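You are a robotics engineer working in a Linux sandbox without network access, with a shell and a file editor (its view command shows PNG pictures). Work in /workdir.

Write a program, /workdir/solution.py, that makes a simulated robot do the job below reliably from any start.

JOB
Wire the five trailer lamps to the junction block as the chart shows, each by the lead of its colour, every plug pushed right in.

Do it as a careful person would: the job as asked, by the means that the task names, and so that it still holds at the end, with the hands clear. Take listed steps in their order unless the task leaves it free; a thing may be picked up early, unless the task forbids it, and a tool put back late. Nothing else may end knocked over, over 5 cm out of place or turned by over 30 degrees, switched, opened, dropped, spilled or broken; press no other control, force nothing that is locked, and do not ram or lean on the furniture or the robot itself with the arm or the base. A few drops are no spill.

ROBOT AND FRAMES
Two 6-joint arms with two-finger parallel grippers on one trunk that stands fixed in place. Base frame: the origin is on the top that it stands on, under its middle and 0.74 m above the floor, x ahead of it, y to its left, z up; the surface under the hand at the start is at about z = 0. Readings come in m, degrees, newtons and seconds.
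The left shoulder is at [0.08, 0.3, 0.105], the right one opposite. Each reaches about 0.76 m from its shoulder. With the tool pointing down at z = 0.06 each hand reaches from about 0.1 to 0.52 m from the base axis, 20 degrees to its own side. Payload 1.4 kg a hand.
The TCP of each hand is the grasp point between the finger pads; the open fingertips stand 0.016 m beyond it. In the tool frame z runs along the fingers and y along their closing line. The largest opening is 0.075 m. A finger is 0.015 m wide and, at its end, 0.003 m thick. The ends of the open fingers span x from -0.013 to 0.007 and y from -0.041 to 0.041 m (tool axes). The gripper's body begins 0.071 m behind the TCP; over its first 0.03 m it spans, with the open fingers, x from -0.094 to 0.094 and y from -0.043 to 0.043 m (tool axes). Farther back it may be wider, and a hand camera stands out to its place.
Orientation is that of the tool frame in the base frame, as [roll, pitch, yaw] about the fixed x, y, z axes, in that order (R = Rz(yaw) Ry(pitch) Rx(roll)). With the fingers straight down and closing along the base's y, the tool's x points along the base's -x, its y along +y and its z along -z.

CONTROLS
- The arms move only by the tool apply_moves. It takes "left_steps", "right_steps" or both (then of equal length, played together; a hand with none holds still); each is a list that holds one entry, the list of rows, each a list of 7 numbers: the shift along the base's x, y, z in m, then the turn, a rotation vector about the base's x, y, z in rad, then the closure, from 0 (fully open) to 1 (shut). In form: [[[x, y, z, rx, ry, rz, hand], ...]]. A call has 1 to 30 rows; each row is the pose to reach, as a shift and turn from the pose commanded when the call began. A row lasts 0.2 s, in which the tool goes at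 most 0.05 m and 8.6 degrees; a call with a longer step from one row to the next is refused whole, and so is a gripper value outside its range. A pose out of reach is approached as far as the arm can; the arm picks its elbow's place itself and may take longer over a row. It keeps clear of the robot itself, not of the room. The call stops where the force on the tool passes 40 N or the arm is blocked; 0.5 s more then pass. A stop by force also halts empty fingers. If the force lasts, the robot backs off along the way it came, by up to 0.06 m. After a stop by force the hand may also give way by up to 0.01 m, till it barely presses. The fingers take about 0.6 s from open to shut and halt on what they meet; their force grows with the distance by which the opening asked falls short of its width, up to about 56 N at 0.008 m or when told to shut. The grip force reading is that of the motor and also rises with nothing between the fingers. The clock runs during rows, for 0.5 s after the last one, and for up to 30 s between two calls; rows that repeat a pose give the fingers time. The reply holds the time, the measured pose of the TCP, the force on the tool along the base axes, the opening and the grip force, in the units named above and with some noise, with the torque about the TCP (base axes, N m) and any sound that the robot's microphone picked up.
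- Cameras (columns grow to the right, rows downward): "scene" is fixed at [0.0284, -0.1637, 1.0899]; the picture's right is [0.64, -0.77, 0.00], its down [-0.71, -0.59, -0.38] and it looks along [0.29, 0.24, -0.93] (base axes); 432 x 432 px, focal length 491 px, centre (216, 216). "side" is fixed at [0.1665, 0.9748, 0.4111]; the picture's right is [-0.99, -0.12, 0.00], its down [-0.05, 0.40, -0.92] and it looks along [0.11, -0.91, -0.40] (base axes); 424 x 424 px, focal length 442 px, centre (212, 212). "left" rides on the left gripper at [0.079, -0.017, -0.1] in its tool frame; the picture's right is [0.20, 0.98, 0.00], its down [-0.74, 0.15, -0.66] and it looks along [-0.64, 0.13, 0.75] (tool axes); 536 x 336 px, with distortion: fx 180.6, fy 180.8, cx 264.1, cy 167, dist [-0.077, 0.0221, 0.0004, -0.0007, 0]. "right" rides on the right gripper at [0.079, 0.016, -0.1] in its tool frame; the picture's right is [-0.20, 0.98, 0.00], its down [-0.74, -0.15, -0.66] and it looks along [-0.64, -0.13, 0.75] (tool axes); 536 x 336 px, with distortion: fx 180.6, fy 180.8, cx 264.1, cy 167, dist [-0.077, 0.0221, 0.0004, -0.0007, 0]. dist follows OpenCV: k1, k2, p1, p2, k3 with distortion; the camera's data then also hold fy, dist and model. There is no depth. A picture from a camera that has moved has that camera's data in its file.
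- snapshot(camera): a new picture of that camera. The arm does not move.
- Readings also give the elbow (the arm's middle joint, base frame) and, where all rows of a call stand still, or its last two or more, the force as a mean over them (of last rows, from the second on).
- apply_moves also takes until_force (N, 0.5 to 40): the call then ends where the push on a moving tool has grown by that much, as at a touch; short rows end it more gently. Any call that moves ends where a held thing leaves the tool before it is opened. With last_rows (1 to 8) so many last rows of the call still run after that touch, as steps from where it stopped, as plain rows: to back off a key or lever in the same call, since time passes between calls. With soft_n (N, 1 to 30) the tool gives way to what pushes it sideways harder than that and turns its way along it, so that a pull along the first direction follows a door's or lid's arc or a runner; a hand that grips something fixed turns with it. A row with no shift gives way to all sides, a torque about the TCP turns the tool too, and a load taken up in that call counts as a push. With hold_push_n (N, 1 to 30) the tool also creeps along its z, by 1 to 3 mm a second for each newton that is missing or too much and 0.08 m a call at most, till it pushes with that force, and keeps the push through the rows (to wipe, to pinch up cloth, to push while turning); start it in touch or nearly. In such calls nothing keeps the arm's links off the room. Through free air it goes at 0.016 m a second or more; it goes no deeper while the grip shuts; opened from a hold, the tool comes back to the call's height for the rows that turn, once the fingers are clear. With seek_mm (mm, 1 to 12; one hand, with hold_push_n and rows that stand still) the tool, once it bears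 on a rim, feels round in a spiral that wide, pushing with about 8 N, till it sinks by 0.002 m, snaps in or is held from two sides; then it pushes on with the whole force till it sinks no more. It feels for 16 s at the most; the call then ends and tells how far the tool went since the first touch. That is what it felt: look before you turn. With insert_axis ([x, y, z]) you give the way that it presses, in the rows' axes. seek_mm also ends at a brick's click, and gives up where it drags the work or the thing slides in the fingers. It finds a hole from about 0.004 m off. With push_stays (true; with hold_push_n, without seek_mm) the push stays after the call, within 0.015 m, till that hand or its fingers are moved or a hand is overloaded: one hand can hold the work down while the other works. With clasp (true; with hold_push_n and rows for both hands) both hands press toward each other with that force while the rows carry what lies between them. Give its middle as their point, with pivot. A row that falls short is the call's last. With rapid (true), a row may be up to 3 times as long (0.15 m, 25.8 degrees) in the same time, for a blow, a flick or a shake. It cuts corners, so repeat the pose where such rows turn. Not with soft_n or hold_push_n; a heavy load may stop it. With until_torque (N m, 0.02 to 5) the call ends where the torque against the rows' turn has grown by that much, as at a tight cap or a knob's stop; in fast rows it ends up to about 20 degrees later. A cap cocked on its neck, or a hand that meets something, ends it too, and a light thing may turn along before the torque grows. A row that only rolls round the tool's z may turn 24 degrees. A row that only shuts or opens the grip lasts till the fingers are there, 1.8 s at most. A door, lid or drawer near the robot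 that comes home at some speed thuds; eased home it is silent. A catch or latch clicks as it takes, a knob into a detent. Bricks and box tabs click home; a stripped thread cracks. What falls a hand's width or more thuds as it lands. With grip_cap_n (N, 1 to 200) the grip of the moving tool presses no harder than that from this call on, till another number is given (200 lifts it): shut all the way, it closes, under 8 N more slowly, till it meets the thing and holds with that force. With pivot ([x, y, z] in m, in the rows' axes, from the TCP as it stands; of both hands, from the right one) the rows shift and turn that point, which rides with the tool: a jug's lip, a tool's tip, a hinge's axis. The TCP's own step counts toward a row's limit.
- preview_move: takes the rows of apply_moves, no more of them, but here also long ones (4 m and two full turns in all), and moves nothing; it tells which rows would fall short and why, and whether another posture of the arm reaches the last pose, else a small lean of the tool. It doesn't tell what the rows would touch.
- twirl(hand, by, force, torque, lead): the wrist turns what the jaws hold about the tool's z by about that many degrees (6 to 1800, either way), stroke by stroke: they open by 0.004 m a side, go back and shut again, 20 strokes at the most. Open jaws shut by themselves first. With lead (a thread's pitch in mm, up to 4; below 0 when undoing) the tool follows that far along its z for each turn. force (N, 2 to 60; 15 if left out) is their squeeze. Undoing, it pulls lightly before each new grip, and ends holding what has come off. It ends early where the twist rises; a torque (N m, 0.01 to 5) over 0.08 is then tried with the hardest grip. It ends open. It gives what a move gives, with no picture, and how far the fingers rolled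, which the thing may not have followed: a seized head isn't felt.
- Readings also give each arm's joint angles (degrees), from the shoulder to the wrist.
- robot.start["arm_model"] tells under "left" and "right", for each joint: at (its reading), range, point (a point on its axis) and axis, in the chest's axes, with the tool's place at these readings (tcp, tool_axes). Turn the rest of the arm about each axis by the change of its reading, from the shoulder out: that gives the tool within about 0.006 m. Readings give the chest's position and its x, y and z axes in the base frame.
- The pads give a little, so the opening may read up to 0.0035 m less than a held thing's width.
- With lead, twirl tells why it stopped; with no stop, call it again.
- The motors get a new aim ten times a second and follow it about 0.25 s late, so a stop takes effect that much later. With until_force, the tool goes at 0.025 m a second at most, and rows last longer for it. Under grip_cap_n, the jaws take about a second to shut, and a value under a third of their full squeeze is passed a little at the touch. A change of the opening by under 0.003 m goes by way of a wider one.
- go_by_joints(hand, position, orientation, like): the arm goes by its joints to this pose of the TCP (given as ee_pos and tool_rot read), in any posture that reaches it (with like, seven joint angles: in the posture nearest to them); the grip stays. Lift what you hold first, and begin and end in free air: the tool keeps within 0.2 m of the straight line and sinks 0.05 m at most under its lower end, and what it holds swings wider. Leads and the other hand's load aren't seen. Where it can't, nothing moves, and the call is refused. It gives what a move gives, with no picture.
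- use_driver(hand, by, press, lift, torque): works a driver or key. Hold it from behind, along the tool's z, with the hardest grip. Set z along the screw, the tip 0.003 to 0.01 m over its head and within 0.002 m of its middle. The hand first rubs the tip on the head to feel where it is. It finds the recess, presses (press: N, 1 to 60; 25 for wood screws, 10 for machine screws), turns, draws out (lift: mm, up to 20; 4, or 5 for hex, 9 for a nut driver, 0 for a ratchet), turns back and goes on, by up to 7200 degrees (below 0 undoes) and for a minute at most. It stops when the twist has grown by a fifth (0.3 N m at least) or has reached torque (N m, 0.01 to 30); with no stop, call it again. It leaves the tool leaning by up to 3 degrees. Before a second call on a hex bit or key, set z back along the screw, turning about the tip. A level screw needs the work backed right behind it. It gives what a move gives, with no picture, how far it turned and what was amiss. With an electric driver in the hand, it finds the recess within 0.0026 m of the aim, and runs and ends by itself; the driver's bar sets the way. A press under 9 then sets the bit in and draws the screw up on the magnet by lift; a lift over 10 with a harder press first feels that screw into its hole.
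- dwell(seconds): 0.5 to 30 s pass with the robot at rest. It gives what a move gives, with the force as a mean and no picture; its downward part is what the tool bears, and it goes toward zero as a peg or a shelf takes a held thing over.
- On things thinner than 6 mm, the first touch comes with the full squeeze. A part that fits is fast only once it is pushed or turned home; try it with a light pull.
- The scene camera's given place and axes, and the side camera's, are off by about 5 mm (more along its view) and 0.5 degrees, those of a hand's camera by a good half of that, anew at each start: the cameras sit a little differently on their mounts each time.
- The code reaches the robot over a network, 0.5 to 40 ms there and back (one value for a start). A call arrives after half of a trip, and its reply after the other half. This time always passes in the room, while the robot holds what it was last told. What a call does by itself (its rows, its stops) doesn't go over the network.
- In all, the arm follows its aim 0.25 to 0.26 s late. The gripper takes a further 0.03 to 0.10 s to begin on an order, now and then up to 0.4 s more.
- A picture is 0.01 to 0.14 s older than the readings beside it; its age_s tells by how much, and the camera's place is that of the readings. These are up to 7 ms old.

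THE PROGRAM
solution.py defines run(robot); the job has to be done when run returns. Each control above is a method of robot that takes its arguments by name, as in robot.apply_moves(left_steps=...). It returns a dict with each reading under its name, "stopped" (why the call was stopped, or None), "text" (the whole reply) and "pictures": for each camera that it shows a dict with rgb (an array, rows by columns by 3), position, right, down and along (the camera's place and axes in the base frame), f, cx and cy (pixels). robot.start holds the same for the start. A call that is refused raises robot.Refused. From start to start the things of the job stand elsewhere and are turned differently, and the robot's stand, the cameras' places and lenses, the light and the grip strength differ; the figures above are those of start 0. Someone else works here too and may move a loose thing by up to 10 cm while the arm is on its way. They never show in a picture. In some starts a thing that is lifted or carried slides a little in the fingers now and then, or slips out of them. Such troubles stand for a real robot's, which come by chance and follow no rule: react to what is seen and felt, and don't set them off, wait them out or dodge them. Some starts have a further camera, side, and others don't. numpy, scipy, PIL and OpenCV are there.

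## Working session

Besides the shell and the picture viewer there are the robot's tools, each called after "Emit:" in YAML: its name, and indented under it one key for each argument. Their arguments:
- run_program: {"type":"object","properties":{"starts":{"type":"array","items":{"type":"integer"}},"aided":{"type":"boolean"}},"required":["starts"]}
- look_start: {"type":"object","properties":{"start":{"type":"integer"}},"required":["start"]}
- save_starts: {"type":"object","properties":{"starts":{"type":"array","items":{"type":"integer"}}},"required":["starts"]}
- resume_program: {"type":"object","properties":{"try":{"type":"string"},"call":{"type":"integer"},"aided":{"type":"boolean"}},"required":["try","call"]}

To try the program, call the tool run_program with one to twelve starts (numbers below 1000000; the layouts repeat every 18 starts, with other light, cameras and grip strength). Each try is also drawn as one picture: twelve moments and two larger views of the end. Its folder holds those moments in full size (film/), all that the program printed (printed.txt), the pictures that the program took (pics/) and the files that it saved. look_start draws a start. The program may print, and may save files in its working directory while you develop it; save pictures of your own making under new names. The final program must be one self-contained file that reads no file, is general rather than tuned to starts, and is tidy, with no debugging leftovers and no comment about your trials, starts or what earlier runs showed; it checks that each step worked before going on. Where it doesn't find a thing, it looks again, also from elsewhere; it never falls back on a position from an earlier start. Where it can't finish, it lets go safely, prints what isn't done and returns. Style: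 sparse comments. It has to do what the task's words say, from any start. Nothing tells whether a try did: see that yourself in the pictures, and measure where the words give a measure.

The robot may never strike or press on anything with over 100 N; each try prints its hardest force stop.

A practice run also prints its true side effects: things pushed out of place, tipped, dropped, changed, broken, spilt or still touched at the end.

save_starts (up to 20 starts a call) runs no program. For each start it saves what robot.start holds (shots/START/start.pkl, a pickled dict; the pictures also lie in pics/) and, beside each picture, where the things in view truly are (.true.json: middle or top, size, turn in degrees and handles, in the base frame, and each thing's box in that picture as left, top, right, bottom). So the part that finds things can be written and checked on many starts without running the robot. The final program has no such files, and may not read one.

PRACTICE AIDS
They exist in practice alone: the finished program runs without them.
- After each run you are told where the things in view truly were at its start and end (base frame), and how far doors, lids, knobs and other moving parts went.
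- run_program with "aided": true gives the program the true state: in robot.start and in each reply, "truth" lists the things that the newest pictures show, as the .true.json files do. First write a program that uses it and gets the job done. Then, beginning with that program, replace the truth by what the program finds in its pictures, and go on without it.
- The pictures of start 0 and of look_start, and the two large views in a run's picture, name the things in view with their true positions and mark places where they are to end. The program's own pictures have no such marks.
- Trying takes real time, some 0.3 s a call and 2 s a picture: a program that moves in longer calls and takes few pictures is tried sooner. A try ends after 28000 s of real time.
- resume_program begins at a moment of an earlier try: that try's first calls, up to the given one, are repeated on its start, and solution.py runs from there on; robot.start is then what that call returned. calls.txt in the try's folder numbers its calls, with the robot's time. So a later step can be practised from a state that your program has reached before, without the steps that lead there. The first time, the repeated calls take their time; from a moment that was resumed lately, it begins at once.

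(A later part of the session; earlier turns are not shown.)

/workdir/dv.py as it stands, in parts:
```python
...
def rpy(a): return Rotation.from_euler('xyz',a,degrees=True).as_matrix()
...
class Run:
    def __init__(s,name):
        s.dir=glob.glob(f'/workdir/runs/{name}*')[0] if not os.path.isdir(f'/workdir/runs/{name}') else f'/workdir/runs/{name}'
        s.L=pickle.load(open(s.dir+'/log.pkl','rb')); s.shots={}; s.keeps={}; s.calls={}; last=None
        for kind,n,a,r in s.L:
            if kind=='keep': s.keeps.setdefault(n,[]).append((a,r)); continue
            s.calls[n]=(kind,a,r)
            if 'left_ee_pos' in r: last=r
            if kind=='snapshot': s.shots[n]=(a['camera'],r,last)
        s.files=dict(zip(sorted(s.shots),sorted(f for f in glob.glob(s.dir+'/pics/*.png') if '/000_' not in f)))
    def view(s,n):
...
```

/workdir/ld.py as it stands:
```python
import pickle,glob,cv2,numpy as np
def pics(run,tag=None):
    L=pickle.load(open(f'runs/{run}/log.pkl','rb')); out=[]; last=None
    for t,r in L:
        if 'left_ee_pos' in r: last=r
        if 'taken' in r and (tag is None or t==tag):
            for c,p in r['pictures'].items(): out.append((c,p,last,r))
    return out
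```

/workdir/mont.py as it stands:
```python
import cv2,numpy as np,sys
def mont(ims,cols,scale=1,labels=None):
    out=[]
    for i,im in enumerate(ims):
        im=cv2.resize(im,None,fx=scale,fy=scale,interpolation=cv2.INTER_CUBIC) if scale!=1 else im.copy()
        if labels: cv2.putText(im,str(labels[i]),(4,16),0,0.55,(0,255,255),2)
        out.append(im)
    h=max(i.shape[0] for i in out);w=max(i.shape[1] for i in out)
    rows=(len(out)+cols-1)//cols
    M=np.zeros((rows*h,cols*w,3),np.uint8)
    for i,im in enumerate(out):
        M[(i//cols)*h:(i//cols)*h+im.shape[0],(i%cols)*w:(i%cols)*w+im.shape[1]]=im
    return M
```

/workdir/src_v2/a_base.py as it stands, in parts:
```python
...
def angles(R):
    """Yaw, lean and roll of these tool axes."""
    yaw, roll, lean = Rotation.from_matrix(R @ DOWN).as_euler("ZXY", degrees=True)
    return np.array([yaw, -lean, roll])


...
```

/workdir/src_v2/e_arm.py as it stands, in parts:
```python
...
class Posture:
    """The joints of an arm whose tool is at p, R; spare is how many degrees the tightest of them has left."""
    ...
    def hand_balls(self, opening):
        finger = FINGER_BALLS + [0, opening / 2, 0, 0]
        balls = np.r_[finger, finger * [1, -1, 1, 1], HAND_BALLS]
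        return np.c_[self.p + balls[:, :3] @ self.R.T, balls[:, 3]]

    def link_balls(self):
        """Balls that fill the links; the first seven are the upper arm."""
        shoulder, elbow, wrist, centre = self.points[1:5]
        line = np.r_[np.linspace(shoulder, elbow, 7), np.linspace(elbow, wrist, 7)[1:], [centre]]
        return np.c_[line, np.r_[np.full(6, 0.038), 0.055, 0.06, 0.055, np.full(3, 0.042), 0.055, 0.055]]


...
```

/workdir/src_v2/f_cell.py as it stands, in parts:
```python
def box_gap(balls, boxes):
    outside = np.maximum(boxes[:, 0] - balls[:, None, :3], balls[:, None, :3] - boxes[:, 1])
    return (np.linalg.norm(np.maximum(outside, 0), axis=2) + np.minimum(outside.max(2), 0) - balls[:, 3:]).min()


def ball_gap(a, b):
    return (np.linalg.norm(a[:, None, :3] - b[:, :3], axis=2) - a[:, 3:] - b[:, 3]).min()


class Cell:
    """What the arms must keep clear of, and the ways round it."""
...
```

```bash
cd /workdir; sed -n 60,190p runs/007_start4/dbg.txt | cut -c1-210
```

```text
[43]  mv l 6 [16.9 -0.8 0.5] [-0.1 -0.2 0.2] -> t73.7 [345.7 10.8 52.7] F [-6.4 2.8 3.1] w11.9 
[43] touch: short 5.849 off [-5.8 0.6 -1.1] 
[44]  mv l 6 [58.6 -9.2 39.7] [ -5. -16.2 7.5] -> t75.5 [356.6 12.6 55.3] F [-15.7 -3.5 -0.8] w11.9 snap
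[44] push 19 short -5.090 off [5.1 2.4 1.5] [ 0.3 -0.8 0.7] snap
[45]  mv l 5 [-58.6 9.2 -39.7] [ 5. 16.2 -7.5] -> t77.0 [351.6 10.1 52.7] F [-4.8 5.1 -2.1] w11.9 
[45] relaxed: short -0.040 off [ 0.1 -0.1 -1.1]
[46]  mv l 1 [-1.2 1.7 -1.1] [0.7 0.5 0.1] -> t77.7 [351.4 9.9 52.7] F [-3.3 2.2 0.3] w11.9 
[47]  mv l 2 [0. 0. 0.] [0. 0. 0.] -> t78.8 [351.8 9.3 53.1] F [-0.2 0.5 0.2] w23.1 
[48]  mv l 5 [-10.5 -0.1 45. ] [ 0. 0. -0.] -> t80.3 [340.5 9.8 97.9] F [ 1. -2.3 -0.5] w23.1 
[49] sight True ['left side', '1', '2', '3', '4', 'plate', 'right side', '_left side', '_left side', '_left side', '_1', '_3', '_4', '_5', '_plate', '_plate', '_plate', '_left tail', '_2', '_right side', '_righ
[49] gap 5 blue dist 0.180 fill 1.000 score 0.964 0.621 true (366 20 34) tilt 90
[49] HOME 5 blue 0.001 true (366 20 34) tilt 90
[49] travel left 16
[50]  mv l 17 [-141.1 390. 52.3] [ 3.4 33.1 -1.7] -> t85.2 [200.1 399.9 150.7] F [-0.9 -0.6 -0.6] w30.2 
[54] plugs ye(358,-349|-88|0.95) ye(362,245|91|0.94) wh(173,430|87|0.99) wh(140,-173|-93|1.00) br(327,-187|-92|0.98) br(348,407|89|0.98) gr(169,-340|-91|1.00) gr(182,254|91|0.93) bl(246,-328|-101|1.00)
[54] options br>3:1.2 gr>4:1.6 wh>2:1.9 wh>plate:1.9 br>left side:2.3 br>3(relay):2.4
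[54] GRASP brown left behind 0.017 [ 327.4 -185.8 6.5] -92.035 flip 0 lean 35 roll 0 -> 3 entry 0 cost 0.000
[54] travel left 23
[55]  mv l 24 [ 121.7 -580.1 -57.9] [-25.6 -24.7 -89.4] -> t100.2 [ 321.2 -179.8 90.1] F [ 3.2 -5.6 1.6] w30.2 
[56] refind [ 317.5 -203.3 23.3] -91.103 0.882 0.996 true (324 -188 7) tilt 90
[56] room [25. 25.]
[57]  mv l 2 [ -2.7 -15.6 -25.2] [-0.3 0. 0.9] -> t101.9 [ 318.6 -194.5 69. ] F [-0.1 0.8 1.3] w29.1 
[58] refind [ 315.2 -204.7 20.7] -90.506 0.909 0.963 true (324 -188 7) tilt 90
[58] room [25. 25.]
[59]  mv l 1 [ -2.5 -2.4 -18.6] [0.7 0. 0.7] -> t103.0 [ 316.3 -197. 49.7] F [ 6.6 -10.1 1.5] w29.1 
[60]  mv l 2 [ -1.1 -0.6 -12.4] [-0.1 -0. 0.2] -> t103.9 [ 315.4 -197.8 37.9] F [ 1. -0.9 1.2] w29.1 
[61]  mv l 3 [-0.2 0.2 -6.6] [0. 0. 0.] -> t105.0 [ 315.5 -197.8 30.6] F [ 1.3 -2.8 2.6] w29.1 
[62]  mv l 2 [ 0. 0. -5.] [0. 0. 0.] -> t105.9 [ 315.3 -197.8 29.6] F [ 3.2 -4.6 8.4] w29.1 
[62] touch -5.000 [ 0.1 -0.2 -1.7]
[63]  mv l 1 [0. 0. 2.8] [0. 0. 0.] -> t106.6 [ 315.4 -198. 29.9] F [-4.8 9.4 1.7] w29.1 
[64] down -0.846 rel [-8.4 0.1 1.4] 0.860 true (324 -188 7) tilt 90
[65]  mv l 1 [0. 0. 5.] [0. 0. 0.] -> t107.5 [ 315.5 -199.5 32.4] F [-5.9 9.2 -1.6] w29.1 
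[66]  mv l 2 [-0.7 9.2 2.2] [ 0.1 -0. 0.1] -> t108.6 [ 313.6 -189.2 33.4] F [-5.9 8.1 -1.7] w29.1 
[67]  mv l 2 [ 1.2 -1.1 -4.8] [0. 0. 0.] -> t109.5 [ 315.3 -190.2 30.1] F [-5.7 7.8 -1.2] w29.1 
[68]  mv l 2 [ 0. 0. -5.] [0. 0. 0.] -> t110.5 [ 314.8 -190.2 29.3] F [ 1.4 -2.8 8.8] w28.7 
[68] touch -7.000 [ 0. 0.1 -1.3]
[69]  mv l 1 [0. 0. 5.2] [0. 0. 0.] -> t111.2 [ 314.8 -190.5 30.9] F [-5.3 7. -0.5] w29.3 
[70] down -0.443 rel [ 4.1 2.6 -0.1] 0.763 true (324 -188 7) tilt 90
[71]  mv l 3 [ 0. 0. -1.] [0. 0. 0.] -> t112.4 [ 314.9 -191.3 30.2] F [ 0.7 -1.2 2.6] w12.1 
[72]  mv l 5 [ 0.6 18. 45. ] [0. 0. 0.] -> t113.9 [ 315.5 -172.5 71.9] F [ 0.3 -0.7 -2.1] w12.1 
[73] held [21.2 0. 2.1] [57.2 0. 2.5] ref [-3.8 0. -0. ] 0.643 true (321 -171 48) tilt 89
[73] travel left 17
[74]  mv l 18 [ -2.4 264.4 -8.6] [-1.2 4.5 90.8] -> t118.2 [312.3 92.5 66.7] F [ 1.4 -1.3 3.3] w12.1 
[75] sight False ['left tail', 'left side', '1', '2', '4', 'plate', '_left side', '_left side', '_left side', '_1', '_4', '_5', '_plate', '_plate', '_plate', '_left tail', '_left tail', '_left tail'] [ 4.4 6.6 
[76]  mv l 4 [ 22.8 -1.1 -13.8] [ 0.1 -0.4 0.2] -> t120.2 [335.3 91.4 51.5] F [-4.3 3.3 -1.3] w12.1 
[77] sight True ['left tail', 'left side', '1', '2', '4', 'plate', '_left side', '_left side', '_left side', '_1', '_4', '_5', '_plate', '_plate', '_plate', '_left tail', '_left tail', '_left tail'] [ 4. 6.6 -7
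[77] aim [-8.6 -0.1 -0.8] now [-1.9 0.1 0.2] 0.638 true (347 100 34) tilt 90
[78]  mv l 6 [17.1 0.1 0.9] [ 0. 0.1 -0.1] -> t122.7 [348.3 92.4 52.1] F [-5.9 2.6 1.4] w12.1 
[78] touch: short 4.385 off [-4.4 0.8 -0.5] 
[79]  mv l 6 [ 67.4 -13.4 44.5] [ -5.2 -18.4 6.5] -> t124.4 [360.4 93.9 54.6] F [-21. 2.1 -4. ] w12.0 snap
[79] push 19 short -7.761 off [7.7 2.3 2. ] [ 0.4 -1.6 1.2] snap
[80]  mv l 5 [-67.4 13.4 -44.5] [ 5.2 18.4 -6.5] -> t125.9 [355.4 91.7 52.1] F [ 0.4 -1.1 0.9] w12.0 
[80] relaxed: short -2.715 off [ 2.7 0.1 -0.5]
[81]  mv l 1 [1.6 0.7 0. ] [ 0.1 -0.1 0.1] -> t126.6 [355.7 92. 52.1] F [-4.7 1.7 0. ] w12.0 
[82]  mv l 2 [0. 0. 0.] [0. 0. 0.] -> t127.8 [355.8 91.6 52.1] F [-1.4 1.1 -0.8] w23.0 
[83]  mv l 5 [-10.5 -0.2 45. ] [-0. 0. 0.] -> t129.3 [346.2 92.1 97.4] F [ 0. 0.6 -1.8] w23.0 
[84] sight True ['left tail', 'left side', '1', '2', '4', 'plate', '_left side', '_left side', '_left side', '_1', '_3', '_4', '_5', '_plate', '_plate', '_plate', '_left tail', '_left tail', '_left tail', '_2']
[84] gap 3 brown dist 0.179 fill 1.000 score 1.000 0.722 true (366 100 34) tilt 89
[84] HOME 3 brown 0.001 true (366 100 34) tilt 89
[84] travel left 13
[85]  mv l 14 [-144.9 308.5 52.9] [ 3.1 29.9 -1.9] -> t133.6 [199.1 399.7 149.5] F [-0.5 -0.1 -1.1] w30.1 
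[89] plugs ye(362,245|92|0.95) ye(358,-349|-89|0.93) wh(173,430|87|0.99) wh(140,-173|-93|1.00) br(324,437|105|0.99) gr(169,-340|-92|1.00) gr(182,253|91|0.93) bl(246,-328|-101|1.00)
[89] options gr>4:1.6 bl>right side:1.6 wh>2:1.9 wh>plate:1.9 br>left side:1.9 ye>1:2.6
[89] GRASP green right behind 0.017 [181.6 251.7 6.5] 90.725 flip 0 lean 35 roll 0 -> 4 entry 0 cost 0.000
[89] travel right 26
[90]  mv r 27 [-18.3 646.1 -57.9] [ 25.3 -25. 88.1] -> t152.1 [181.9 245.2 90.7] F [0.4 6.4 1.1] w30.2 
[91] refind [182.1 254.7 22.2] 86.911 0.950 1.000 true (180 261 7) tilt 90
[91] room [25. 19.5]
[92]  mv r 2 [ -0.5 1.7 -26.1] [ 0.3 -0.1 -4. ] -> t153.5 [181.1 247.2 66.9] F [-0.4 -4.4 -0.9] w28.9 
[93] refind [179. 254.1 22.1] 86.296 1.000 1.000 true (180 261 7) tilt 90
[93] room [25. 19.5]
[94]  mv r 1 [ -2.6 -1.1 -14.1] [ 0. 0. -0.5] -> t154.5 [178.9 246.5 51.9] F [2.2 3.1 1.4] w28.9 
[95]  mv r 2 [ -0.4 0.5 -13.1] [0. 0.1 0.1] -> t155.5 [178.4 246.4 39.9] F [ 2.2 10.6 0.5] w28.9 
[96]  mv r 3 [ 0.1 0.6 -7.1] [0. 0. 0.] -> t156.6 [178.4 247.7 32.7] F [-0.9 -4.1 2.2] w28.9 
[97]  mv r 2 [ 0. 0. -5.] [0. 0. 0.] -> t157.5 [178.8 248. 28.2] F [2. 2.5 2. ] w28.9 
[98]  mv r 2 [ 0. 0. -5.] [0. 0. 0.] -> t158.4 [178.2 248. 26.7] F [2.2 5.8 6.6] w28.9 
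[98] touch -10.000 [-0.3 1. -6.1]
[99]  mv r 1 [0. 0. 3.4] [0. 0. 0.] -> t159.1 [178.6 248.7 26.8] F [ -2.8 -11.3 -0.6] w28.9 
[100] down -5.538 rel [2.8 0.6 2.2] 0.886 true (180 261 7) tilt 90
[101]  mv r 1 [0. 0. 5.] [ 0. -0. 0.] -> t160.0 [177.6 248.3 29.5] F [ 0.4 -2.4 -0.7] w28.9 
[102]  mv r 1 [1.3 4. 1.6] [-0.4 0. -0.1] -> t160.9 [178.7 252. 31.5] F [ -3.5 -12.1 -1.5] w28.9 
[103]  mv r 3 [ 0.2 0.3 -6.4] [0. 0. 0.] -> t162.1 [179.6 251.9 26.9] F [-1.8 -5.3 1.1] w28.9 
[104]  mv r 2 [ 0. 0. -5.] [0. 0. 0.] -> t163.0 [179.2 251.7 26. ] F [-0.4 0.7 9.4] w28.9 
[104] touch -7.000 [ 0.3 -0.6 -1.1]
[105]  mv r 1 [0. 0. 5.4] [0. 0. 0.] -> t163.7 [179.3 252. 27.9] F [-2.5 -8.5 -0.6] w28.9 
[106] down -1.331 rel [-0.4 0.7 1.4] 0.885 true (180 261 7) tilt 90
[107]  mv r 3 [ 0. 0. -1.] [0. 0. 0.] -> t164.9 [179.8 252.6 27.2] F [0.4 2.3 2.7] w12.2 
[108]  mv r 5 [ 0.2 -17.9 43.6] [ 0. -0. 0.] -> t166.5 [179.9 234.5 65.9] F [-0.4 -1.7 -3.4] w12.1 
[109] held [16.9 0. 1.6] [57.3 0. -1.7] ref [-1.9 -0.1 0.7] 0.614 true (178 243 45) tilt 89
[109] travel right 17
[110]  mv r 18 [ 143.5 -175.3 -6.8] [ 0.5 -1.2 -87.5] -> t170.7 [324.3 58.3 61.8] F [-0.1 0.9 0.6] w12.2 
[111] sight False ['left side', '1', '2', 'plate', 'right side', '_left side', '_left side', '_left side', '_1', '_3', '_plate', '_plate', '_plate', '_2', '_right side', '_right side', '_right side', '_right ta
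[112]  mv r 3 [ 20.6 1.3 -11.4] [ 0.1 0.2 -0.4] -> t172.5 [344.8 59.4 49.9] F [-2.1 -3.5 -0.6] w12.2 
[113] sight True ['1', '2', 'plate', 'right side', '_left side', '_1', '_3', '_plate', '_plate', '_plate', '_2', '_right side', '_right side', '_right side'] [-1.2 -2. -6.5] [ 0.3 -0.9 1.4]
[113] aim [-8. -1.1 0.5] now [-1.6 0.2 0.2] 0.694 true (351 59 34) tilt 90
[114]  mv r 6 [16.5 1. -0.3] [0.1 0.2 0.2] -> t174.7 [354. 59.2 49.7] F [-6.6 -4.3 3.8] w12.2 
[114] touch: short 7.431 off [-7.4 -1. -0.2] 
[115]  mv r 6 [57.3 6. 32.1] [ 3.8 -15.7 -6.8] -> t176.4 [365.2 58.2 50.6] F [-18. 3.6 3.5] w12.1 snap
[115] push 19 short -3.809 off [ 3.8 -2. 0.7] [-0.4 -1. -1. ] snap
[116]  mv r 5 [-57.3 -6. -32.1] [-3.8 15.7 6.8] -> t177.9 [359.7 60.1 49.5] F [-2.3 -3.7 -0.4] w12.1 
[116] relaxed: short 1.721 off [-1.7 -0.1 -0.4]
[117]  mv r 1 [-1. -1.1 -0.3] [-0.2 0.2 -0. ] -> t178.6 [359.6 60.1 49.5] F [-2.8 -1.8 0.2] w12.1 
[118]  mv r 2 [0. 0. 0.] [0. 0. 0.] -> t179.9 [359.4 60.1 49.5] F [1.2 1.4 1.5] w23.1 
[119]  mv r 5 [-10.5 0.3 45. ] [-0. 0. 0.] -> t181.5 [348.9 61.9 92.5] F [-0.3 -2. -1.7] w23.1 
[120] sight True ['left side', '1', '2', 'plate', 'right side', '_left side', '_left side', '_1', '_3', '_4', '_5', '_plate', '_plate', '_plate', '_2', '_right side', '_right side', '_right side'] [-1.2 -1.7 -6
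[120] gap 4 green dist 0.177 fill 1.000 score 0.962 0.500 true (366 60 34) tilt 90
[120] HOME 4 green 0.001 true (366 60 34) tilt 90
[120] travel right 19
[121]  mv r 20 [-149.2 -460.4 55.5] [ 0.8 32.5 1.4] -> t186.8 [ 200.4 -400.6 149.8] F [ 1.6 -1.2 1. ] w30.1 
[125] plugs ye(358,-351|-89|0.96) ye(362,245|91|0.94) wh(173,430|87|0.99) wh(140,-173|-93|1.00) br(324,437|106|0.99) gr(168,-360|-97|1.00) bl(250,-335|-85|1.00)
[125] options bl>right side:1.1 wh>2:1.9 wh>plate:1.9 br>left side:2.1 ye>1:2.6 ye>1(relay):2.8
[125] GRASP blue right behind 0.017 [ 249.4 -333.8 6.5] -84.561 flip 0 lean 35 roll 0 -> right side entry 0 cost 0.000
[125] travel right 16
[126]  mv r 17 [ 48.9 71.9 -57.9] [-23.6 -25.9 -82.2] -> t200.5 [ 248.8 -327.6 93.6] F [-0.3 -0.5 1.2] w30.1 
[127] refind [ 246. -339.7 12.6] -86.090 1.000 1.000 true (245 -335 7) tilt 90
[127] room [25. 25.]
[128]  mv r 3 [ -2.1 -5.1 -38.6] [ 0.1 -0.1 -1.6] -> t201.9 [ 246.9 -333.5 52.9] F [-2.8 -1.2 -1.5] w29.1 
[129] refind [ 246.4 -333.5 14.7] -86.789 0.982 0.964 true (245 -335 7) tilt 90
[129] room [25. 25.]
[130]  mv r 1 [ 0.2 7.1 -8.2] [ 0.2 -0.2 -0.8] -> t202.9 [ 246.9 -326.8 44.1] F [-2.5 -2.3 -1.6] w29.1 
[131]  mv r 2 [ -0.9 0.5 -12.6] [-0.1 -0. 0.1] -> t203.8 [ 246.2 -325.8 32.3] F [ 0. -1.1 1.9] w29.1 
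[132]  mv r 3 [-0.2 -0.5 -6.8] [0. 0. 0.] -> t204.9 [ 245.7 -326.8 25.7] F [-0.2 1.8 2.4] w29.1 
[133]  mv r 2 [ 0. 0. -5.] [0. 0. 0.] -> t205.8 [ 246.1 -326.4 20.9] F [0.7 0.1 1.2] w29.1 
[134]  mv r 2 [ 0. 0. -5.] [0. 0. 0.] -> t206.8 [ 245.8 -326.4 18.7] F [ 2.1 2.5 12.1] w29.0 
[135]  mv r 2 [ 0. 0. -5.] [0. 0. 0.] -> t207.7 [ 243.6 -327.1 15.9] F [ 1. 7.7 22.3] w29.0 
[135] touch -15.000 [-2.4 -0.8 -9.6]
[136]  mv r 1 [0. 0. 4.9] [0. 0. 0.] -> t208.4 [ 245.7 -326.6 18.6] F [-0.1 4.4 10.1] w29.0 
[137] down -5.959 rel [1.4 0.9 2.5] 0.773 true (245 -335 7) tilt 90
[138]  mv r 3 [ 0. 0. -1.] [0. 0. 0.] -> t209.7 [ 243.7 -327. 18.5] F [-2.6 1.8 14. ] w12.0 
[139]  mv r 5 [-1.7 17.9 45. ] [ 0. -0. 0.] -> t211.2 [ 244.6 -308.3 59.4] F [ 1. -0.8 -1. ] w12.0 
[140] held [18.1 0. 3.4] [57.3 0. 0.2] ref [-0.5 0. 0.2] 0.644 true (243 -318 47) tilt 92
```

```bash
cd /workdir; python3 t20.py 007 2>&1 | cut -c1-150
```

```text
13   44 left tail  l ok  err x  3.9 y  1.3 z -1.4 tilt  91 (ref  91) tipz -2.1 | held 17.9  1.1 a-0.5 | fix pitch  1.9 yaw  1.0 F  3.0
13   84 5          l ok  err x -1.5 y  0.9 z -0.7 tilt  88 (ref  90) tipz -3.3 | held 21.8  0.9 a 0.4 | fix pitch -0.7 yaw  0.3 F  0.8
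13  114 right tail r BAD err x  5.8 y  0.0 z -4.3 tilt  93 (ref  89) tipz -3.2 | held 16.7  3.3 a-0.5 | fix pitch  3.1 yaw  2.5 F -1.8
13  179 4          r ok  err x  3.7 y  0.3 z -2.1 tilt  90 (ref  91) tipz -2.5 | held 18.9  3.3 a 0.8 | fix pitch  1.1 yaw  2.7 F -0.1
13  214 2          l BAD err x  2.8 y  0.8 z -2.9 tilt  87 (ref  90) tipz -3.8 | held 18.4  3.1 a 3.0 | fix pitch -0.1 yaw  0.6 F -0.9
13  292 3          l ok  err x -2.0 y  1.0 z -0.6 tilt  89 (ref  90) tipz -0.9 | held 18.3  1.5 a 1.8 | fix pitch -0.7 yaw  0.5 F  1.7
13  325 left side  l ok  err x  1.2 y  0.3 z -1.1 tilt  91 (ref  90) tipz -1.1 | held 14.4  0.5 a-0.5 | fix pitch  1.9 yaw  0.9 F  3.1
13  384 right side l BAD err x  3.4 y -0.9 z -2.7 tilt  90 (ref  89) tipz -3.5 | held 17.4  1.8 a-0.1 | fix pitch -1.0 yaw  0.5 F  0.8
13  496 plate      l ok  err x -8.7 y  0.6 z  0.1 tilt  87 (ref  89) tipz -1.8 | held 19.2  0.4 a 0.8 | fix pitch -0.9 yaw  0.5 F -1.9
13  615 1          l ok  err x -0.3 y  1.3 z -1.4 tilt  89 (ref  90) tipz -1.9 | held 16.8  2.6 a 2.6 | fix pitch  0.1 yaw  0.6 F -2.7
13  766 2          l ok  err x -0.1 y  0.1 z -1.7 tilt  91 (ref  90) tipz -1.1 | held 26.0  1.2 a 0.9 | fix pitch  0.5 yaw  0.6 F  0.8
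16   48 5          r ok  err x  2.0 y -0.1 z -1.4 tilt  91 (ref  90) tipz -1.1 | held 19.7  1.6 a-0.7 | fix pitch  1.8 yaw  0.3 F -2.0
16   79 left side  l ok  err x -2.1 y  0.0 z  0.1 tilt  89 (ref  90) tipz  0.1 | held 16.1  0.4 a 1.5 | fix pitch -1.1 yaw -0.2 F -2.9
16  114 right side r BAD err x 14.3 y -0.3 z -1.2 tilt  96 (ref  89) tipz  0.0 | held 11.1  0.5 a-1.8 | fix pitch  1.0 yaw  0.4 F -2.8
16  184 right side r BAD err x 13.1 y -0.1 z -5.5 tilt 103 (ref 105) tipz -0.1 | held 13.5  8.6 a 5.9 | fix pitch  1.0 yaw  0.3 F -3.7
16  259 right side r BAD err x 12.6 y  0.1 z -4.2 tilt 102 (ref 109) tipz -0.5 | held 13.8  8.2 a 7.1 | fix pitch  0.9 yaw  0.0 F  0.8
16  326 right tail r BAD err x  5.8 y -3.7 z -2.9 tilt  92 (ref  89) tipz -1.7 | held 16.0  2.7 a 1.0 | fix pitch -0.3 yaw  0.1 F -1.7
16  400 4          r ok  err x -1.6 y -1.2 z -0.7 tilt  88 (ref  90) tipz -2.3 | held 16.2  1.4 a 1.2 | fix pitch  1.4 yaw  0.1 F  1.0
16  471 3          r BAD err x  5.3 y -0.4 z  1.4 tilt  73 (ref  75) tipz -5.5 | held 17.3  3.0 a 1.8 | fix pitch  1.4 yaw -0.0 F  2.3
16  565 left tail  l BAD err x  2.2 y  0.9 z -1.1 tilt  91 (ref  89) tipz -1.1 | held 16.4  0.6 a-1.1 | fix pitch -0.8 yaw -0.2 F  1.9
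16  606 right side r BAD err x  8.9 y -0.5 z -3.5 tilt 100 (ref 104) tipz  1.7 | held 14.1  5.0 a 5.4 | fix pitch  0.8 yaw  0.2 F -1.3
16  676 right side r BAD err x  8.6 y -0.3 z -1.8 tilt 103 (ref 110) tipz  2.9 | held 13.9  7.2 a 7.7 | fix pitch  0.6 yaw  0.2 F -1.6
16  730 plate      l ok  err x -0.8 y -0.1 z -0.4 tilt  89 (ref  89) tipz -1.9 | held 22.4 -2.7 a 0.5 | fix pitch -1.0 yaw -0.8 F -2.8
16  793 1          l BAD err x -7.8 y  1.7 z  2.0 tilt  86 (ref  80) tipz -0.2 | held 20.4 -1.3 a-5.7 | fix pitch -0.4 yaw -0.6 F  1.1
16  875 2          r ok  err x -0.4 y -0.4 z -1.0 tilt  91 (ref  90) tipz -0.1 | held 15.2 -2.1 a-0.7 | fix pitch  1.6 yaw  0.1 F -1.7
16 1059 left side  l ok  err x  5.4 y -0.4 z -0.8 tilt  92 (ref  90) tipz  1.3 | held 14.3  0.5 a-2.3 | fix pitch -1.1 yaw -0.7 F  1.7
 4   42 5          l ok  err x -0.1 y  0.2 z  0.0 tilt  90 (ref  91) tipz -0.5 | held 19.7  0.2 a-1.1 | fix pitch  0.5 yaw -0.9 F -2.4
 4   77 3          l ok  err x -1.9 y  0.1 z  0.3 tilt  90 (ref  89) tipz -0.5 | held 21.2  2.1 a 2.5 | fix pitch  0.3 yaw -0.7 F -4.3
 4  113 4          r ok  err x  1.5 y  0.0 z -0.9 tilt  90 (ref  89) tipz -0.5 | held 16.9  1.6 a-1.7 | fix pitch -0.9 yaw  1.5 F -2.1
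 4  146 right side r ok  err x  6.0 y  0.5 z -2.6 tilt  96 (ref  92) tipz  0.0 | held 18.1  3.4 a 0.2 | fix pitch  1.6 yaw  1.7 F  1.5
 4  179 2          l BAD err x  2.1 y -0.0 z -3.1 tilt  89 (ref  91) tipz -3.9 | held 17.2  3.2 a 2.4 | fix pitch  0.9 yaw -0.5 F -0.8
 4  224 left side  l ok  err x -0.1 y -0.8 z -1.0 tilt  91 (ref  91) tipz -0.1 | held 17.0 -0.7 a 0.8 | fix pitch  3.2 yaw -0.6 F -0.7
 4  287 left tail  l BAD err x  2.8 y -0.3 z -2.6 tilt  88 (ref  81) tipz -3.3 | held 20.0  1.8 a-4.7 | fix pitch  3.8 yaw -0.3 F  0.2
 4  330 1          l BAD err x  0.4 y -0.4 z -0.7 tilt  89 (ref  89) tipz -0.9 | held 17.6  2.0 a 2.9 | fix pitch  0.9 yaw -0.7 F -2.7
 4  373 right tail r ok  err x  0.5 y -1.0 z -3.0 tilt  97 (ref  92) tipz -0.6 | held 19.1  1.4 a-0.3 | fix pitch  1.1 yaw  1.6 F -2.9
 4  406 plate      l BAD err x  7.6 y  1.4 z -4.6 tilt  94 (ref  90) tipz -2.8 | held 18.1  3.5 a-0.0 | fix pitch  0.9 yaw -0.7 F -2.3
 6   57 left tail  l BAD err x  7.1 y  0.1 z -5.0 tilt  90 (ref  90) tipz -5.5 | held 16.0 -0.9 a 0.7 | fix pitch  1.6 yaw -0.4 F -2.1
 6  101 left side  r BAD err x  5.1 y  0.6 z -4.2 tilt  91 (ref  90) tipz -4.1 | held 17.3  0.1 a 1.4 | fix pitch  0.1 yaw -1.3 F -1.0
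 6  170 3          r ok  err x -0.1 y -0.9 z -0.9 tilt  90 (ref  90) tipz -1.5 | held 14.7 -1.9 a-1.6 | fix pitch -0.3 yaw -1.1 F -3.8
 6  208 right side r ok  err x -2.6 y  0.4 z -2.0 tilt  91 (ref  90) tipz -2.1 | held 19.0  0.7 a-0.9 | fix pitch  2.1 yaw -1.5 F  1.3
 6  240 1          l ok  err x  0.6 y  0.2 z -2.2 tilt  92 (ref  90) tipz -0.7 | held 14.9  1.9 a-0.1 | fix pitch  0.6 yaw -0.5 F -2.1
 6  280 right tail r BAD err x  6.8 y -0.3 z -4.0 tilt  95 (ref  90) tipz -1.4 | held 14.6  2.6 a-2.4 | fix pitch  2.9 yaw -1.4 F -1.4
 6  330 2          r BAD err x  6.4 y -0.9 z -3.8 tilt  91 (ref  89) tipz -3.1 | held 16.7  3.8 a-0.4 | fix pitch -0.3 yaw -1.2 F -3.1
 6  368 plate      r ok  err x  2.1 y -0.4 z -1.9 tilt  88 (ref  90) tipz -3.3 | held 17.8  0.3 a 1.2 | fix pitch  1.7 yaw -1.7 F -2.2
 6  452 4          l ok  err x -1.4 y  0.7 z -1.8 tilt  90 (ref  86) tipz -2.5 | held 19.1  1.7 a-2.5 | fix pitch  1.0 yaw -0.6 F -3.8
 6  521 5          r ok  err x  1.9 y -0.4 z -2.4 tilt  93 (ref  90) tipz -1.2 | held 18.5  3.2 a-0.4 | fix pitch  0.8 yaw -1.2 F  0.1
 8   52 5          r ok  err x -0.7 y -0.3 z  0.7 tilt  89 (ref  89) tipz  0.1 | held 22.3  0.5 a 0.6 | fix pitch -1.1 yaw -3.1 F  1.0
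 8   83 left side  l ok  err x  2.5 y -0.2 z  0.2 tilt  91 (ref  90) tipz  0.9 | held 17.0 -0.5 a-0.1 | fix pitch  3.9 yaw -2.9 F  1.9
 8  119 left tail  l BAD err x  8.2 y  0.6 z -1.7 tilt  91 (ref  92) tipz -2.1 | held 15.7  1.2 a 1.0 | fix pitch  3.8 yaw -2.9 F  0.3
 8  162 3          r ok  err x -1.1 y  0.5 z  1.4 tilt  90 (ref  91) tipz  2.5 | held 17.2  0.5 a-0.4 | fix pitch -1.6 yaw -2.7 F -1.1
 8  195 right side r BAD err x 10.8 y  0.8 z -3.5 tilt  93 (ref  90) tipz -1.2 | held 17.3  3.4 a-0.7 | fix pitch  0.0 yaw -2.6 F -7.3
 8  266 right side r BAD err x 17.4 y  1.3 z -6.7 tilt 107 (ref 108) tipz -3.5 | held 10.6 10.5 a 0.6 | fix pitch  0.5 yaw -2.7 F -4.2
 8  348 1          l ok  err x  5.6 y  0.8 z -1.6 tilt  90 (ref  90) tipz -2.5 | held 15.3  3.5 a 3.0 | fix pitch  1.2 yaw -3.1 F -0.2
 8  397 right side r BAD err x  9.1 y  1.7 z -5.5 tilt 101 (ref 105) tipz -0.9 | held 14.7  9.3 a 7.5 | fix pitch  0.9 yaw -2.9 F  0.0
 8  472 4          r ok  err x  1.4 y  0.2 z  1.0 tilt  91 (ref  91) tipz  0.9 | held 17.9  0.2 a-0.5 | fix pitch -1.8 yaw -3.0 F -0.9
 8  614 2          l BAD err x -7.5 y -0.4 z  0.5 tilt  92 (ref  90) tipz  2.3 | held 18.4 -3.6 a 0.1 | fix pitch  1.4 yaw -2.9 F  1.7
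 8  702 2          l ok  err x 10.5 y -0.9 z -0.7 tilt  88 (ref  89) tipz -2.3 | held 21.2  2.3 a 2.8 | fix pitch  1.0 yaw -3.2 F -1.3
 9   44 3          l ok  err x -0.9 y  0.5 z  0.7 tilt  91 (ref  90) tipz  0.9 | held 18.6 -0.2 a-1.4 | fix pitch  0.1 yaw -2.5 F -2.6
 9   80 5          l ok  err x  0.1 y  0.3 z -0.1 tilt  89 (ref  89) tipz  0.1 | held 18.0  0.4 a 1.1 | fix pitch  0.1 yaw -2.7 F -1.9
 9  112 4          l ok  err x  4.5 y  0.9 z -1.3 tilt  92 (ref  92) tipz  0.3 | held 17.0  1.9 a 1.8 | fix pitch -0.0 yaw -2.6 F -3.8
 9  146 left side  l BAD err x  2.6 y  0.2 z -0.2 tilt  89 (ref  89) tipz -0.9 | held 16.1  0.8 a 2.0 | fix pitch  0.2 yaw -2.5 F  1.1
 9  183 2          l ok  err x  7.4 y  0.4 z -2.8 tilt  92 (ref  90) tipz -2.7 | held 14.2  2.8 a-0.1 | fix pitch  0.5 yaw -2.6 F  1.6
 9  223 plate      l ok  err x  5.6 y  0.2 z -1.9 tilt  91 (ref  90) tipz -1.1 | held 14.9  0.8 a-0.1 | fix pitch  0.4 yaw -2.4 F  2.5
 9  261 left tail  l BAD err x  8.8 y  1.0 z -3.4 tilt  91 (ref  89) tipz -3.1 | held 18.4  0.1 a 0.7 | fix pitch  0.2 yaw -2.3 F -2.9
 9  302 1          l ok  err x  2.7 y  0.8 z -0.3 tilt  88 (ref  88) tipz -1.3 | held 15.1  1.1 a 0.8 | fix pitch  0.3 yaw -2.6 F -0.7
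 9  361 right tail r ok  err x  6.5 y -0.2 z -3.0 tilt  93 (ref  89) tipz -1.2 | held 15.2  1.9 a 0.1 | fix pitch -2.6 yaw -0.8 F  3.7
 9  435 right side l ok  err x  5.4 y -0.8 z -2.1 tilt  92 (ref  90) tipz -0.7 | held 18.1  1.7 a-0.4 | fix pitch  0.2 yaw -2.7 F  5.7
```

```bash
cd /workdir; for s in 4 16 8 13; do ls runs/007_start$s/pics/*.png | wc -l; grep -c snapshot runs/007_start$s/calls.txt; ls runs/007_start$s/pics/*.png | tail -2; done; ls runs/007_start16/pics/*.png | sed -n '1,12p' | xargs -n1 basename | tr '\n' ' '; head -12 runs/007_start16/calls.txt | cut -c1-120; python3 t19.py 007 | awk '{print}' | cut -c1-14,84-200 | grep -v 'F-.. *!) *rel' | head -50
```

```text
156
152
runs/007_start4/pics/470_right.png
runs/007_start4/pics/472_right.png
361
357
runs/007_start16/pics/998_scene.png
runs/007_start16/pics/999_side.png
419
415
runs/007_start8/pics/988_side.png
runs/007_start8/pics/989_left.png
320
316
runs/007_start13/pics/853_right.png
runs/007_start13/pics/855_right.png
000_left.png 000_right.png 000_scene.png 000_side.png 002_left.png 005_right.png 006_scene.png 007_side.png 010_left.png 012_left.png 015_left.png 019_right.png 1 2.7 s apply_moves
2 2.7 s snapshot
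3 5.1 s apply_moves
4 5.1 s snapshot
5 5.3 s snapshot
6 5.5 s snapshot
7 10.4 s apply_moves
8 10.4 s snapshot
9 13.0 s apply_moves
10 13.1 s snapshot
11 15.7 s apply_moves
12 15.7 s snapshot
13  115 rtail 51 now -1.0  0.1 tilt 93| t 13.3 z-9.4 F -5  P(100,22° F  0 B) rel 17.4
13  215 22    40 now -1.8 -0.8 tilt 87| t 10.6 z-2.9 F -6  P( 92,22° F-22 ) P( 24, 6° F -3 B) rel 20.6
13  385 rside 49 now -0.4  0.5 tilt 90| t  9.2 z-1.8 F -6  P( 76,18° F-13 ) P( 20, 5° F-28 ) rel  9.5
16  115 rside 73 now -0.3 -1.4 tilt 96| t 15.5 z-5.5 F-18  P( 99,22° F  2 B) rel 17.9
16  185 rside 32 now -1.2  0.3 tilt103| t 16.1 z-5.1 F-11  P(101,23° F -0 B) rel 23.4
16  260 rside 30 now  0.2 -1.1 tilt102| t 16.5 z-3.5 F-10  P(102,23° F  0 B) rel 19.9
16  327 rtail 61 now -0.8  0.0 tilt 92| t 13.6 z-4.6 F -8  P( 91,21° F-26 ) P( 24, 6° F -1 B) rel 23.2
16  472 33    20 now  3.5 -0.6 tilt 73| t  9.8 z-3.1 F -7  P( 72,19° F-16 ) P( 19, 5° F-22 ) rel 10.2
16  566 ltail 73 now -0.0 -0.8 tilt 91| t 10.1 z-2.3 F-14  P( 99,22° F -3 S) rel 21.2
16  607 rside 84 now -0.6  0.3 tilt100| t 13.2 z-3.4 F-11  P(102,23° F  0 B) rel 15.6
16  677 rside 51 now -0.7  0.4 tilt103| t 13.5 z-2.0 F -9  P(103,23° F  2 B) rel  8.8
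16  794 11    79 now -1.6  0.3 tilt 86| t  1.4 z 1.2 F -2  P( 72,18° F-12 ) P( 19, 5° F-10 ) rel -4.3
 4  180 22    46 now -2.3 -1.3 tilt 89| t  9.3 z-2.7 F -5  P( 86,21° F-23 ) P( 23, 5° F -3 B) rel 17.7
 4  288 ltail 61 now -0.8 -0.8 tilt 88| t  9.4 z-5.1 F -4  P( 85,20° F-26 ) P( 22, 5° F  0 B) rel 14.7
 4  331 11    68 now -0.5  0.0 tilt 89| t  7.8 z-2.2 F -9  P( 92,22° F-28 ) P( 24, 6° F -0 B) rel 16.8
 4  407 plate 28 now  7.5 -2.1 tilt 94| t 12.8 z-4.6 F-11  P( 67,18° F-20 ) P( 17, 5° F-30 ) rel 13.4
 6   58 ltail 71 now  0.6 -0.3 tilt 90| t 13.3 z-8.3 F -8  P(102,23° F -3 B) rel 20.5
 6  102 lside 72 now -0.2 -0.0 tilt 91| t  9.5 z-3.3 F -2  P( 78,19° F-23 ) P( 20, 5° F-22 ) rel  9.6
 6  281 rtail 56 now -1.0  0.0 tilt 95| t 13.0 z-6.4 F -7  P( 88,21° F-30 ) P( 23, 5° F -1 B) rel 23.9
 6  331 22    30 now -0.7 -1.5 tilt 91| t 12.5 z-4.4 F -6  P( 73,19° F-21 ) P( 19, 5° F-28 ) rel 12.7
 6  369 plate 20 now -2.3 -1.0 tilt 88| t  8.0 z-1.1 F-10  P( 96,22° F-29 ) P( 26, 6° F  2 B!) rel  1.4
 8  120 ltail 81 now -0.8 -0.2 tilt 91| t 13.7 z-2.9 F-14  P( 96,22° F -4 B) rel 20.2
 8  196 rside 44 now  2.6  0.4 tilt 93| t 13.6 z-5.0 F-11  P( 95,22° F -0 B) rel 16.1
 8  267 rside 39 now  6.2  0.6 tilt107| t 24.6 z-11.1 F-11  P( 95,21° F -2 B) rel 33.6
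 8  398 rside 51 now  2.4  0.8 tilt101| t 13.7 z-4.2 F -9  P(100,23° F  1 B) rel 20.3
 8  615 22    59 now -2.9 -0.0 tilt 92| t  0.4 z 1.0 F -1  P( 71,19° F-10 ) P( 18, 5° F-23 ) rel -4.7
 9  147 lside 77 now -1.3  0.3 tilt 89| t  9.5 z-1.1 F-11  P(101,23° F -3 S) rel 17.6
 9  262 ltail 68 now  0.2 -0.4 tilt 91| t 14.7 z-5.9 F-11  P( 91,21° F -3 B) rel 23.5
```

```bash
cd /workdir; python3 - <<'E'
import re
s=open('dv.py').read()
s=s.replace("s.files=dict(zip(sorted(s.shots),sorted(f for f in glob.glob(s.dir+'/pics/*.png') if '/000_' not in f)))","s.files={n:s.dir+'/pics/%03d_%s.png'%(n,v[0]) for n,v in s.shots.items()}")
open('dv.py','w').write(s)
E
show(){ awk -v a=$2 -v b=$3 '{n=substr($1,2)+0} n>=a&&n<=b' runs/007_start$1/dbg.txt | grep -v ' sight ' | cut -c1-170; echo; }; show 4 330 344; show 9 146 158; show 16 565 576
```

```text
[330] aim [-9.9 -0.6 0. ] now [-0.5 0. 0. ] 0.735 true (348 179 34) tilt 89
[331]  mv l 7 [18.3 0.6 -0.2] [ 0. -0.3 -0. ] -> t447.9 [350.4 174.7 50.4] F [-9. 1.9 9.7] w12.1 
[331] touch: short 7.777 off [-7.8 0.4 -2.2] 
[332]  mv l 6 [ 74.3 -11.7 53.3] [ -4.5 -20.6 4.7] -> t449.7 [355.5 175.7 52.8] F [-28.3 3.2 6.7] w12.1 
[332] push 19 short 2.645 off [-2.7 1.4 0.2] [0.9 1. 0.1] 
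[333]  mv l 6 [16.3 -1.4 18. ] [-1.4 -5.3 1.5] -> t450.9 [341.4 177.5 48. ] F [-0.4 0.6 0.3] w12.1 stopped in row 4 (left hand): the arm was blocked; the commanded pose i
[333] push 24 short 16.804 off [-16.8 3.2 -4.6] [ 1.2 4.3 -0.6] 
[333] relaxed: short 16.804 off [-16.8 3.2 -4.6]
[334]  mv l 1 [0. 0. 0.] [0. 0. 0.] -> t451.7 [349.9 175.3 51. ] F [-0.6 0. 0.3] w12.1 
[335]  mv l 3 [-12. 0. 0.] [0. 0. 0.] -> t452.8 [343.4 175.1 52.5] F [ 4.3 -2.4 0.5] w12.1 
[336]  mv l 3 [11.3 -3.2 7.6] [-1.2 -4.3 0.6] -> t453.9 [348.2 173.8 56.6] F [ 1.4 -0.7 0.9] w12.1 
[337] aim [-1.7 0.5 1.8] now [-1. -0. 0.] 0.756 true (356 180 38) tilt 91
[338]  mv l 2 [-7. -0.1 -0.9] [ 0. 1.6 -0.8] -> t455.4 [347.2 172.3 58.8] F [ 1.6 -0.1 0.3] w12.1 
[339] aim [-2. -0.8 4.3] now [-0.8 0. -0.2] 0.796 true (356 179 40) tilt 91
[340]  mv l 2 [ 6.8 -0.8 1.2] [-0.1 -1.6 0.6] -> t456.8 [348.4 173.7 58.3] F [-3.5 0.9 0. ] w12.1 
[341] aim [-1.9 -1. 3.7] now [-0.9 -0. -0.2] 0.784 true (356 179 40) tilt 91
[342]  mv l 4 [10.7 1.2 -2.6] [ 0.3 1.9 -0.5] -> t458.6 [352.3 175.4 53.4] F [-9.5 2.7 0.8] w12.1 
[342] touch: short 6.508 off [-6.5 0.4 -2.5] 
[343]  mv l 6 [ 75.9 -13.1 50.5] [ -4.5 -20.7 4.5] -> t460.3 [362.9 176.2 55.3] F [-22.9 1.2 2.1] w12.1 snap
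[343] push 19 short -4.102 off [ 4.1 1.2 -0.6] [ 1.3 -0.7 0.3] snap
[344]  mv l 5 [-75.9 13.1 -50.5] [ 4.5 20.7 -4.5] -> t461.9 [358.4 175. 53.7] F [ 3.2 0. -5.1] w12.1 
[344] relaxed: short 0.371 off [-0.4 -0. -2.2]

[146] aim [-8.1 0.7 -0.3] now [-1.3 -0. 0.3] 0.691 true (401 336 34) tilt 89
[147]  mv l 6 [16.6 -0.8 0.3] [-0. 0.1 0.2] -> t216.6 [402.2 334.6 42.9] F [-10.6 0.2 8.9] w11.9 
[147] touch: short 9.530 off [-9.5 -1. -1.1] 
[148]  mv l 6 [81. 6.6 60.5] [ 2.1 -22.8 -0.7] -> t218.3 [394.2 333.8 41. ] F [-3.4 0.2 0.3] w11.9 stopped in row 6 (left hand): the force on the tool passed its limit at
[148] push 19 short 17.607 off [-17.5 -1.8 -3. ] [-0.4 4.8 0.1] 
[148] relaxed: short 17.607 off [-17.5 -1.8 -3. ]
[149]  mv l 1 [0. 0. 0.] [0. 0. 0.] -> t219.0 [401.4 334.8 43.4] F [-1.4 0.7 1.8] w11.9 
[150]  mv l 2 [-12. 0. 0.] [-0. 0. -0.] -> t219.9 [392.5 334.9 44.5] F [3.3 0.7 1. ] w11.9 
[151]  mv l 2 [1.7 0.7 2.5] [ 0.2 -2.2 -0.2] -> t220.8 [395.2 336.1 47.2] F [ 3.6 0.6 -0.4] w11.9 
[152] aim [-8. 0.3 -0. ] now [-2.8 0. 0.2] 0.620 true (401 335 37) tilt 90
[153]  mv l 6 [16.6 -0.4 0.2] [-0.2 0.3 0.1] -> t223.0 [403.7 333.9 45.6] F [-9.2 -0.1 1. ] w11.9 
[153] touch: short 8.071 off [-8.1 -1.7 -1.4] 
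[154]  mv l 6 [83.3 7.1 55.3] [ 2.1 -22.6 -0.7] -> t225.3 [409.1 334.4 45.2] F [-0.6 0.3 2.3] w11.9 stopped in row 6 (left hand): the arm was blocked; the commanded pose 
[154] push 19 short 2.633 off [-2.7 -1.2 -1.8] [-0.7 1.5 -0.1] snap
[154] relaxed: short 2.633 off [-2.7 -1.2 -1.8]
[155]  mv l 1 [0. 0. 0.] [0. 0. 0.] -> t226.0 [409.2 334.4 45.1] F [-0.5 -0.6 3.5] w11.9 
[156]  mv l 2 [0. 0. 0.] [0. 0. 0.] -> t226.9 [413.4 334.8 46.6] F [0.7 0.7 0.3] w23.0 
[157]  mv l 5 [-10.5 -0.4 45. ] [-0. 0. -0.] -> t228.4 [404.3 334.5 89.6] F [-3.2 -1.5 -3.1] w23.0 
[158] gap left side brown dist 0.174 fill 1.000 score 0.929 1.280 true (415 335 35) tilt 88
[158] HOME left side brown 0.001 true (415 335 35) tilt 88
[158] travel left 7

[565] aim [-8.7 0.1 -0.3] now [-0. 0.1 -0.8] 0.803 true (350 311 33) tilt 91
[566]  mv l 6 [17.3 -0.2 0.4] [-0. 0.2 0.2] -> t728.9 [351.8 309.1 36.9] F [-14. 0.7 15.1] w12.1 
[566] touch: short 10.114 off [-10.1 -0.7 -2.3] 
[567]  mv l 6 [77.3 1.4 61.8] [ 0.5 -22.3 -0.4] -> t730.8 [340.7 308.9 33.3] F [-2.6 0.7 -0.4] w12.1 stopped in row 6 (left hand): the force on the tool passed its limit 
[567] push 19 short 21.175 off [-21.2 -0.9 -5.9] [-0.1 5.3 0.3] 
[567] relaxed: short 21.175 off [-21.2 -0.9 -5.9]
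[568]  mv l 1 [0. 0. 0.] [0. 0. 0.] -> t731.5 [351.3 309.4 37.6] F [-3.3 0.4 -0.1] w12.1 
[569]  mv l 3 [-12. 0.1 0. ] [-0. 0. -0.] -> t732.7 [344.3 309.7 39. ] F [ 2.9 -0.6 0.4] w12.1 
[570]  mv l 3 [15.7 0.9 8.9] [ 0.1 -5.3 -0.3] -> t733.8 [350.9 309.7 43.9] F [0.4 0.2 0.4] w12.1 
[571] aim [-2.7 -1.3 1.7] now [-0. 0.1 -0.5] 0.842 true (356 309 38) tilt 94
[572]  mv l 2 [-6.1 1.2 -1. ] [0. 1.3 0.2] -> t735.0 [350.8 310.3 45.1] F [ 0.3 -0.4 -0.4] w12.1 
[573] aim [-3.1 -0.9 3.2] now [-0.1 0. -0.5] 0.795 true (356 310 39) tilt 94
[574]  mv l 2 [-5.7 0.9 -2.4] [0.1 1.5 0.1] -> t736.2 [349. 311.8 45.2] F [-2.4 -0.4 -0.9] w12.1 
[575] aim [-4.6 0.5 3.4] now [-0.6 0. -0.5] 0.739 true (355 311 40) tilt 94
[576]  mv l 10 [29.7 -1.1 3.1] [-0.1 -2.8 -0.2] -> t739.0 [358.8 310.6 39.7] F [-10.8 -1. 6.8] w12.1 
[576] touch: short 3.544 off [-3.5 -0.2 -2.3] 
```

```bash
cd /workdir; grep -n "robot's body\|meet the" runs/007_start8/dbg.txt | head -4 | cut -c1-220; grep -c "meet the" runs/007_start*/dbg.txt; show(){ awk -v a=$2 -v b=$3 '{n=substr($1,2)+0} n>=a&&n<=b' runs/007_start$1/dbg.txt | grep -v ' sight ' | cut -c1-190; echo; }; n=$(grep "meet the" runs/007_start8/dbg.txt | head -1 | sed 's/^\[\([0-9]*\)\].*/\1/'); echo $n; python3 - <<'E'
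from dv import *
r=Run('007_start8')
k=0
for n in sorted(r.calls):
    kind,a,rep=r.calls[n]
    if rep.get('stopped') and 'meet' in rep['stopped']:
        h='left' if 'left_steps' in a else 'right'; k+=1
        if k<7:
            p,R=np.array(rep[h+'_ee_pos']),rpy(rep[h+'_tool_rot']); po=Posture(h,p,R); own=po.hand_balls(0.024)
            print(n,h,p*1e3,angles(R),'row',np.array(a[h+'_steps'][0][0][:3])*1e3,np.array(a[h+'_steps'][0][-1][:3])*1e3,'gap stand %.1f links %.1f'%(box_gap(own,Cell.STAND)*1e3,ball_gap(own,po.link_balls()[:7])*1e3),rep['stopped'][:260] if k<3 else rep['stopped'][:30])
E
grep -l preview runs/*/calls.txt
```

```text
runs/007_start13/dbg.txt:0
runs/007_start16/dbg.txt:0
runs/007_start4/dbg.txt:0
runs/007_start6/dbg.txt:0
runs/007_start8/dbg.txt:0
runs/007_start9/dbg.txt:0
```

```bash
cd /workdir; python3 - <<'E'
from dv import *
import collections
r=Run('007_start8')
k=0; C=collections.Counter()
for n in sorted(r.calls):
    kind,a,rep=r.calls[n]
    if kind=='apply_moves' and 'meet' in rep['text']:
        h='left' if 'left_steps' in a else 'right'; k+=1
        if k<9:
            p,R=np.array(rep[h+'_ee_pos']),rpy(rep[h+'_tool_rot']); po=Posture(h,p,R); own=po.hand_balls(0.024)
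            print(n,h,p*1e3,angles(R),'row',np.array(a[h+'_steps'][0][0][:3])*1e3,np.array(a[h+'_steps'][0][-1][:3])*1e3,'gap stand %.1f links %.1f'%(box_gap(own,Cell.STAND)*1e3,ball_gap(own,po.link_balls()[:7])*1e3),rep['stopped'], [l for l in rep['text'].split('\n') if 'meet' in l][0][:330 if k<3 else 40])
print(k)
E
```

```text
115 left [270.  321.8 101. ] [ 2.98 37.58 -3.41] row [ 0.    0.   27.11] [ 58.56 -30.63   3.86] gap stand 5.5 links 1.0 None left hand out of reach, approached as far as the arm can: row 19 (row 19: the arm would meet the robot's body; short by 0.012 m and 0.0 degrees)
190 right [ 270.9 -295.7   60. ] [-2.58 33.91 -1.16] row [ 0.   0.  22.5] [92.9  75.64 -7.54] gap stand 8.8 links -3.2 None right hand out of reach, approached as far as the arm can: row 19 (row 19: the arm would meet the robot's body; short by 0.011 m and 6.0 degrees)
191 right [ 267.8 -275.9   90.3] [ 3.62 35.94 -2.59] row [ 0.   0.  27.5] [-3.16 18.18 12.22] gap stand 4.3 links -2.7 None right hand out of reach, approached as f
363 right [ 126.7 -376.2   70.7] [-88.66  34.87 -17.22] row [ -7.62  -1.21 -19.78] [-15.25  -2.42 -39.56] gap stand 4.0 links 9.8 None right hand out of reach, approached as f
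537 right [ 245.5 -311.    21.6] [-14.67  34.7   -0.82] row [-11.58   3.11   8.58] [-17.36   4.67  45.87] gap stand -12.9 links -2.3 None right hand out of reach, approached as f
539 right [ 245.5 -310.7   21.6] [-14.51  34.7   -0.74] row [ 0.  0. 15.] [20.92 20.1  29.24] gap stand -13.0 links -2.4 None right hand out of reach, approached as f
540 right [ 245.5 -310.7   21.6] [-14.51  34.7   -0.74] row [ 0.  0. 15.] [20.92 31.8  52.24] gap stand -13.0 links -2.4 None right hand out of reach, approached as f
541 right [ 245.5 -310.7   21.6] [-14.51  34.7   -0.74] row [ 0.  0. 15.] [21.41 78.5  53.4 ] gap stand -13.0 links -2.4 None right hand out of reach, approached as f
205
```

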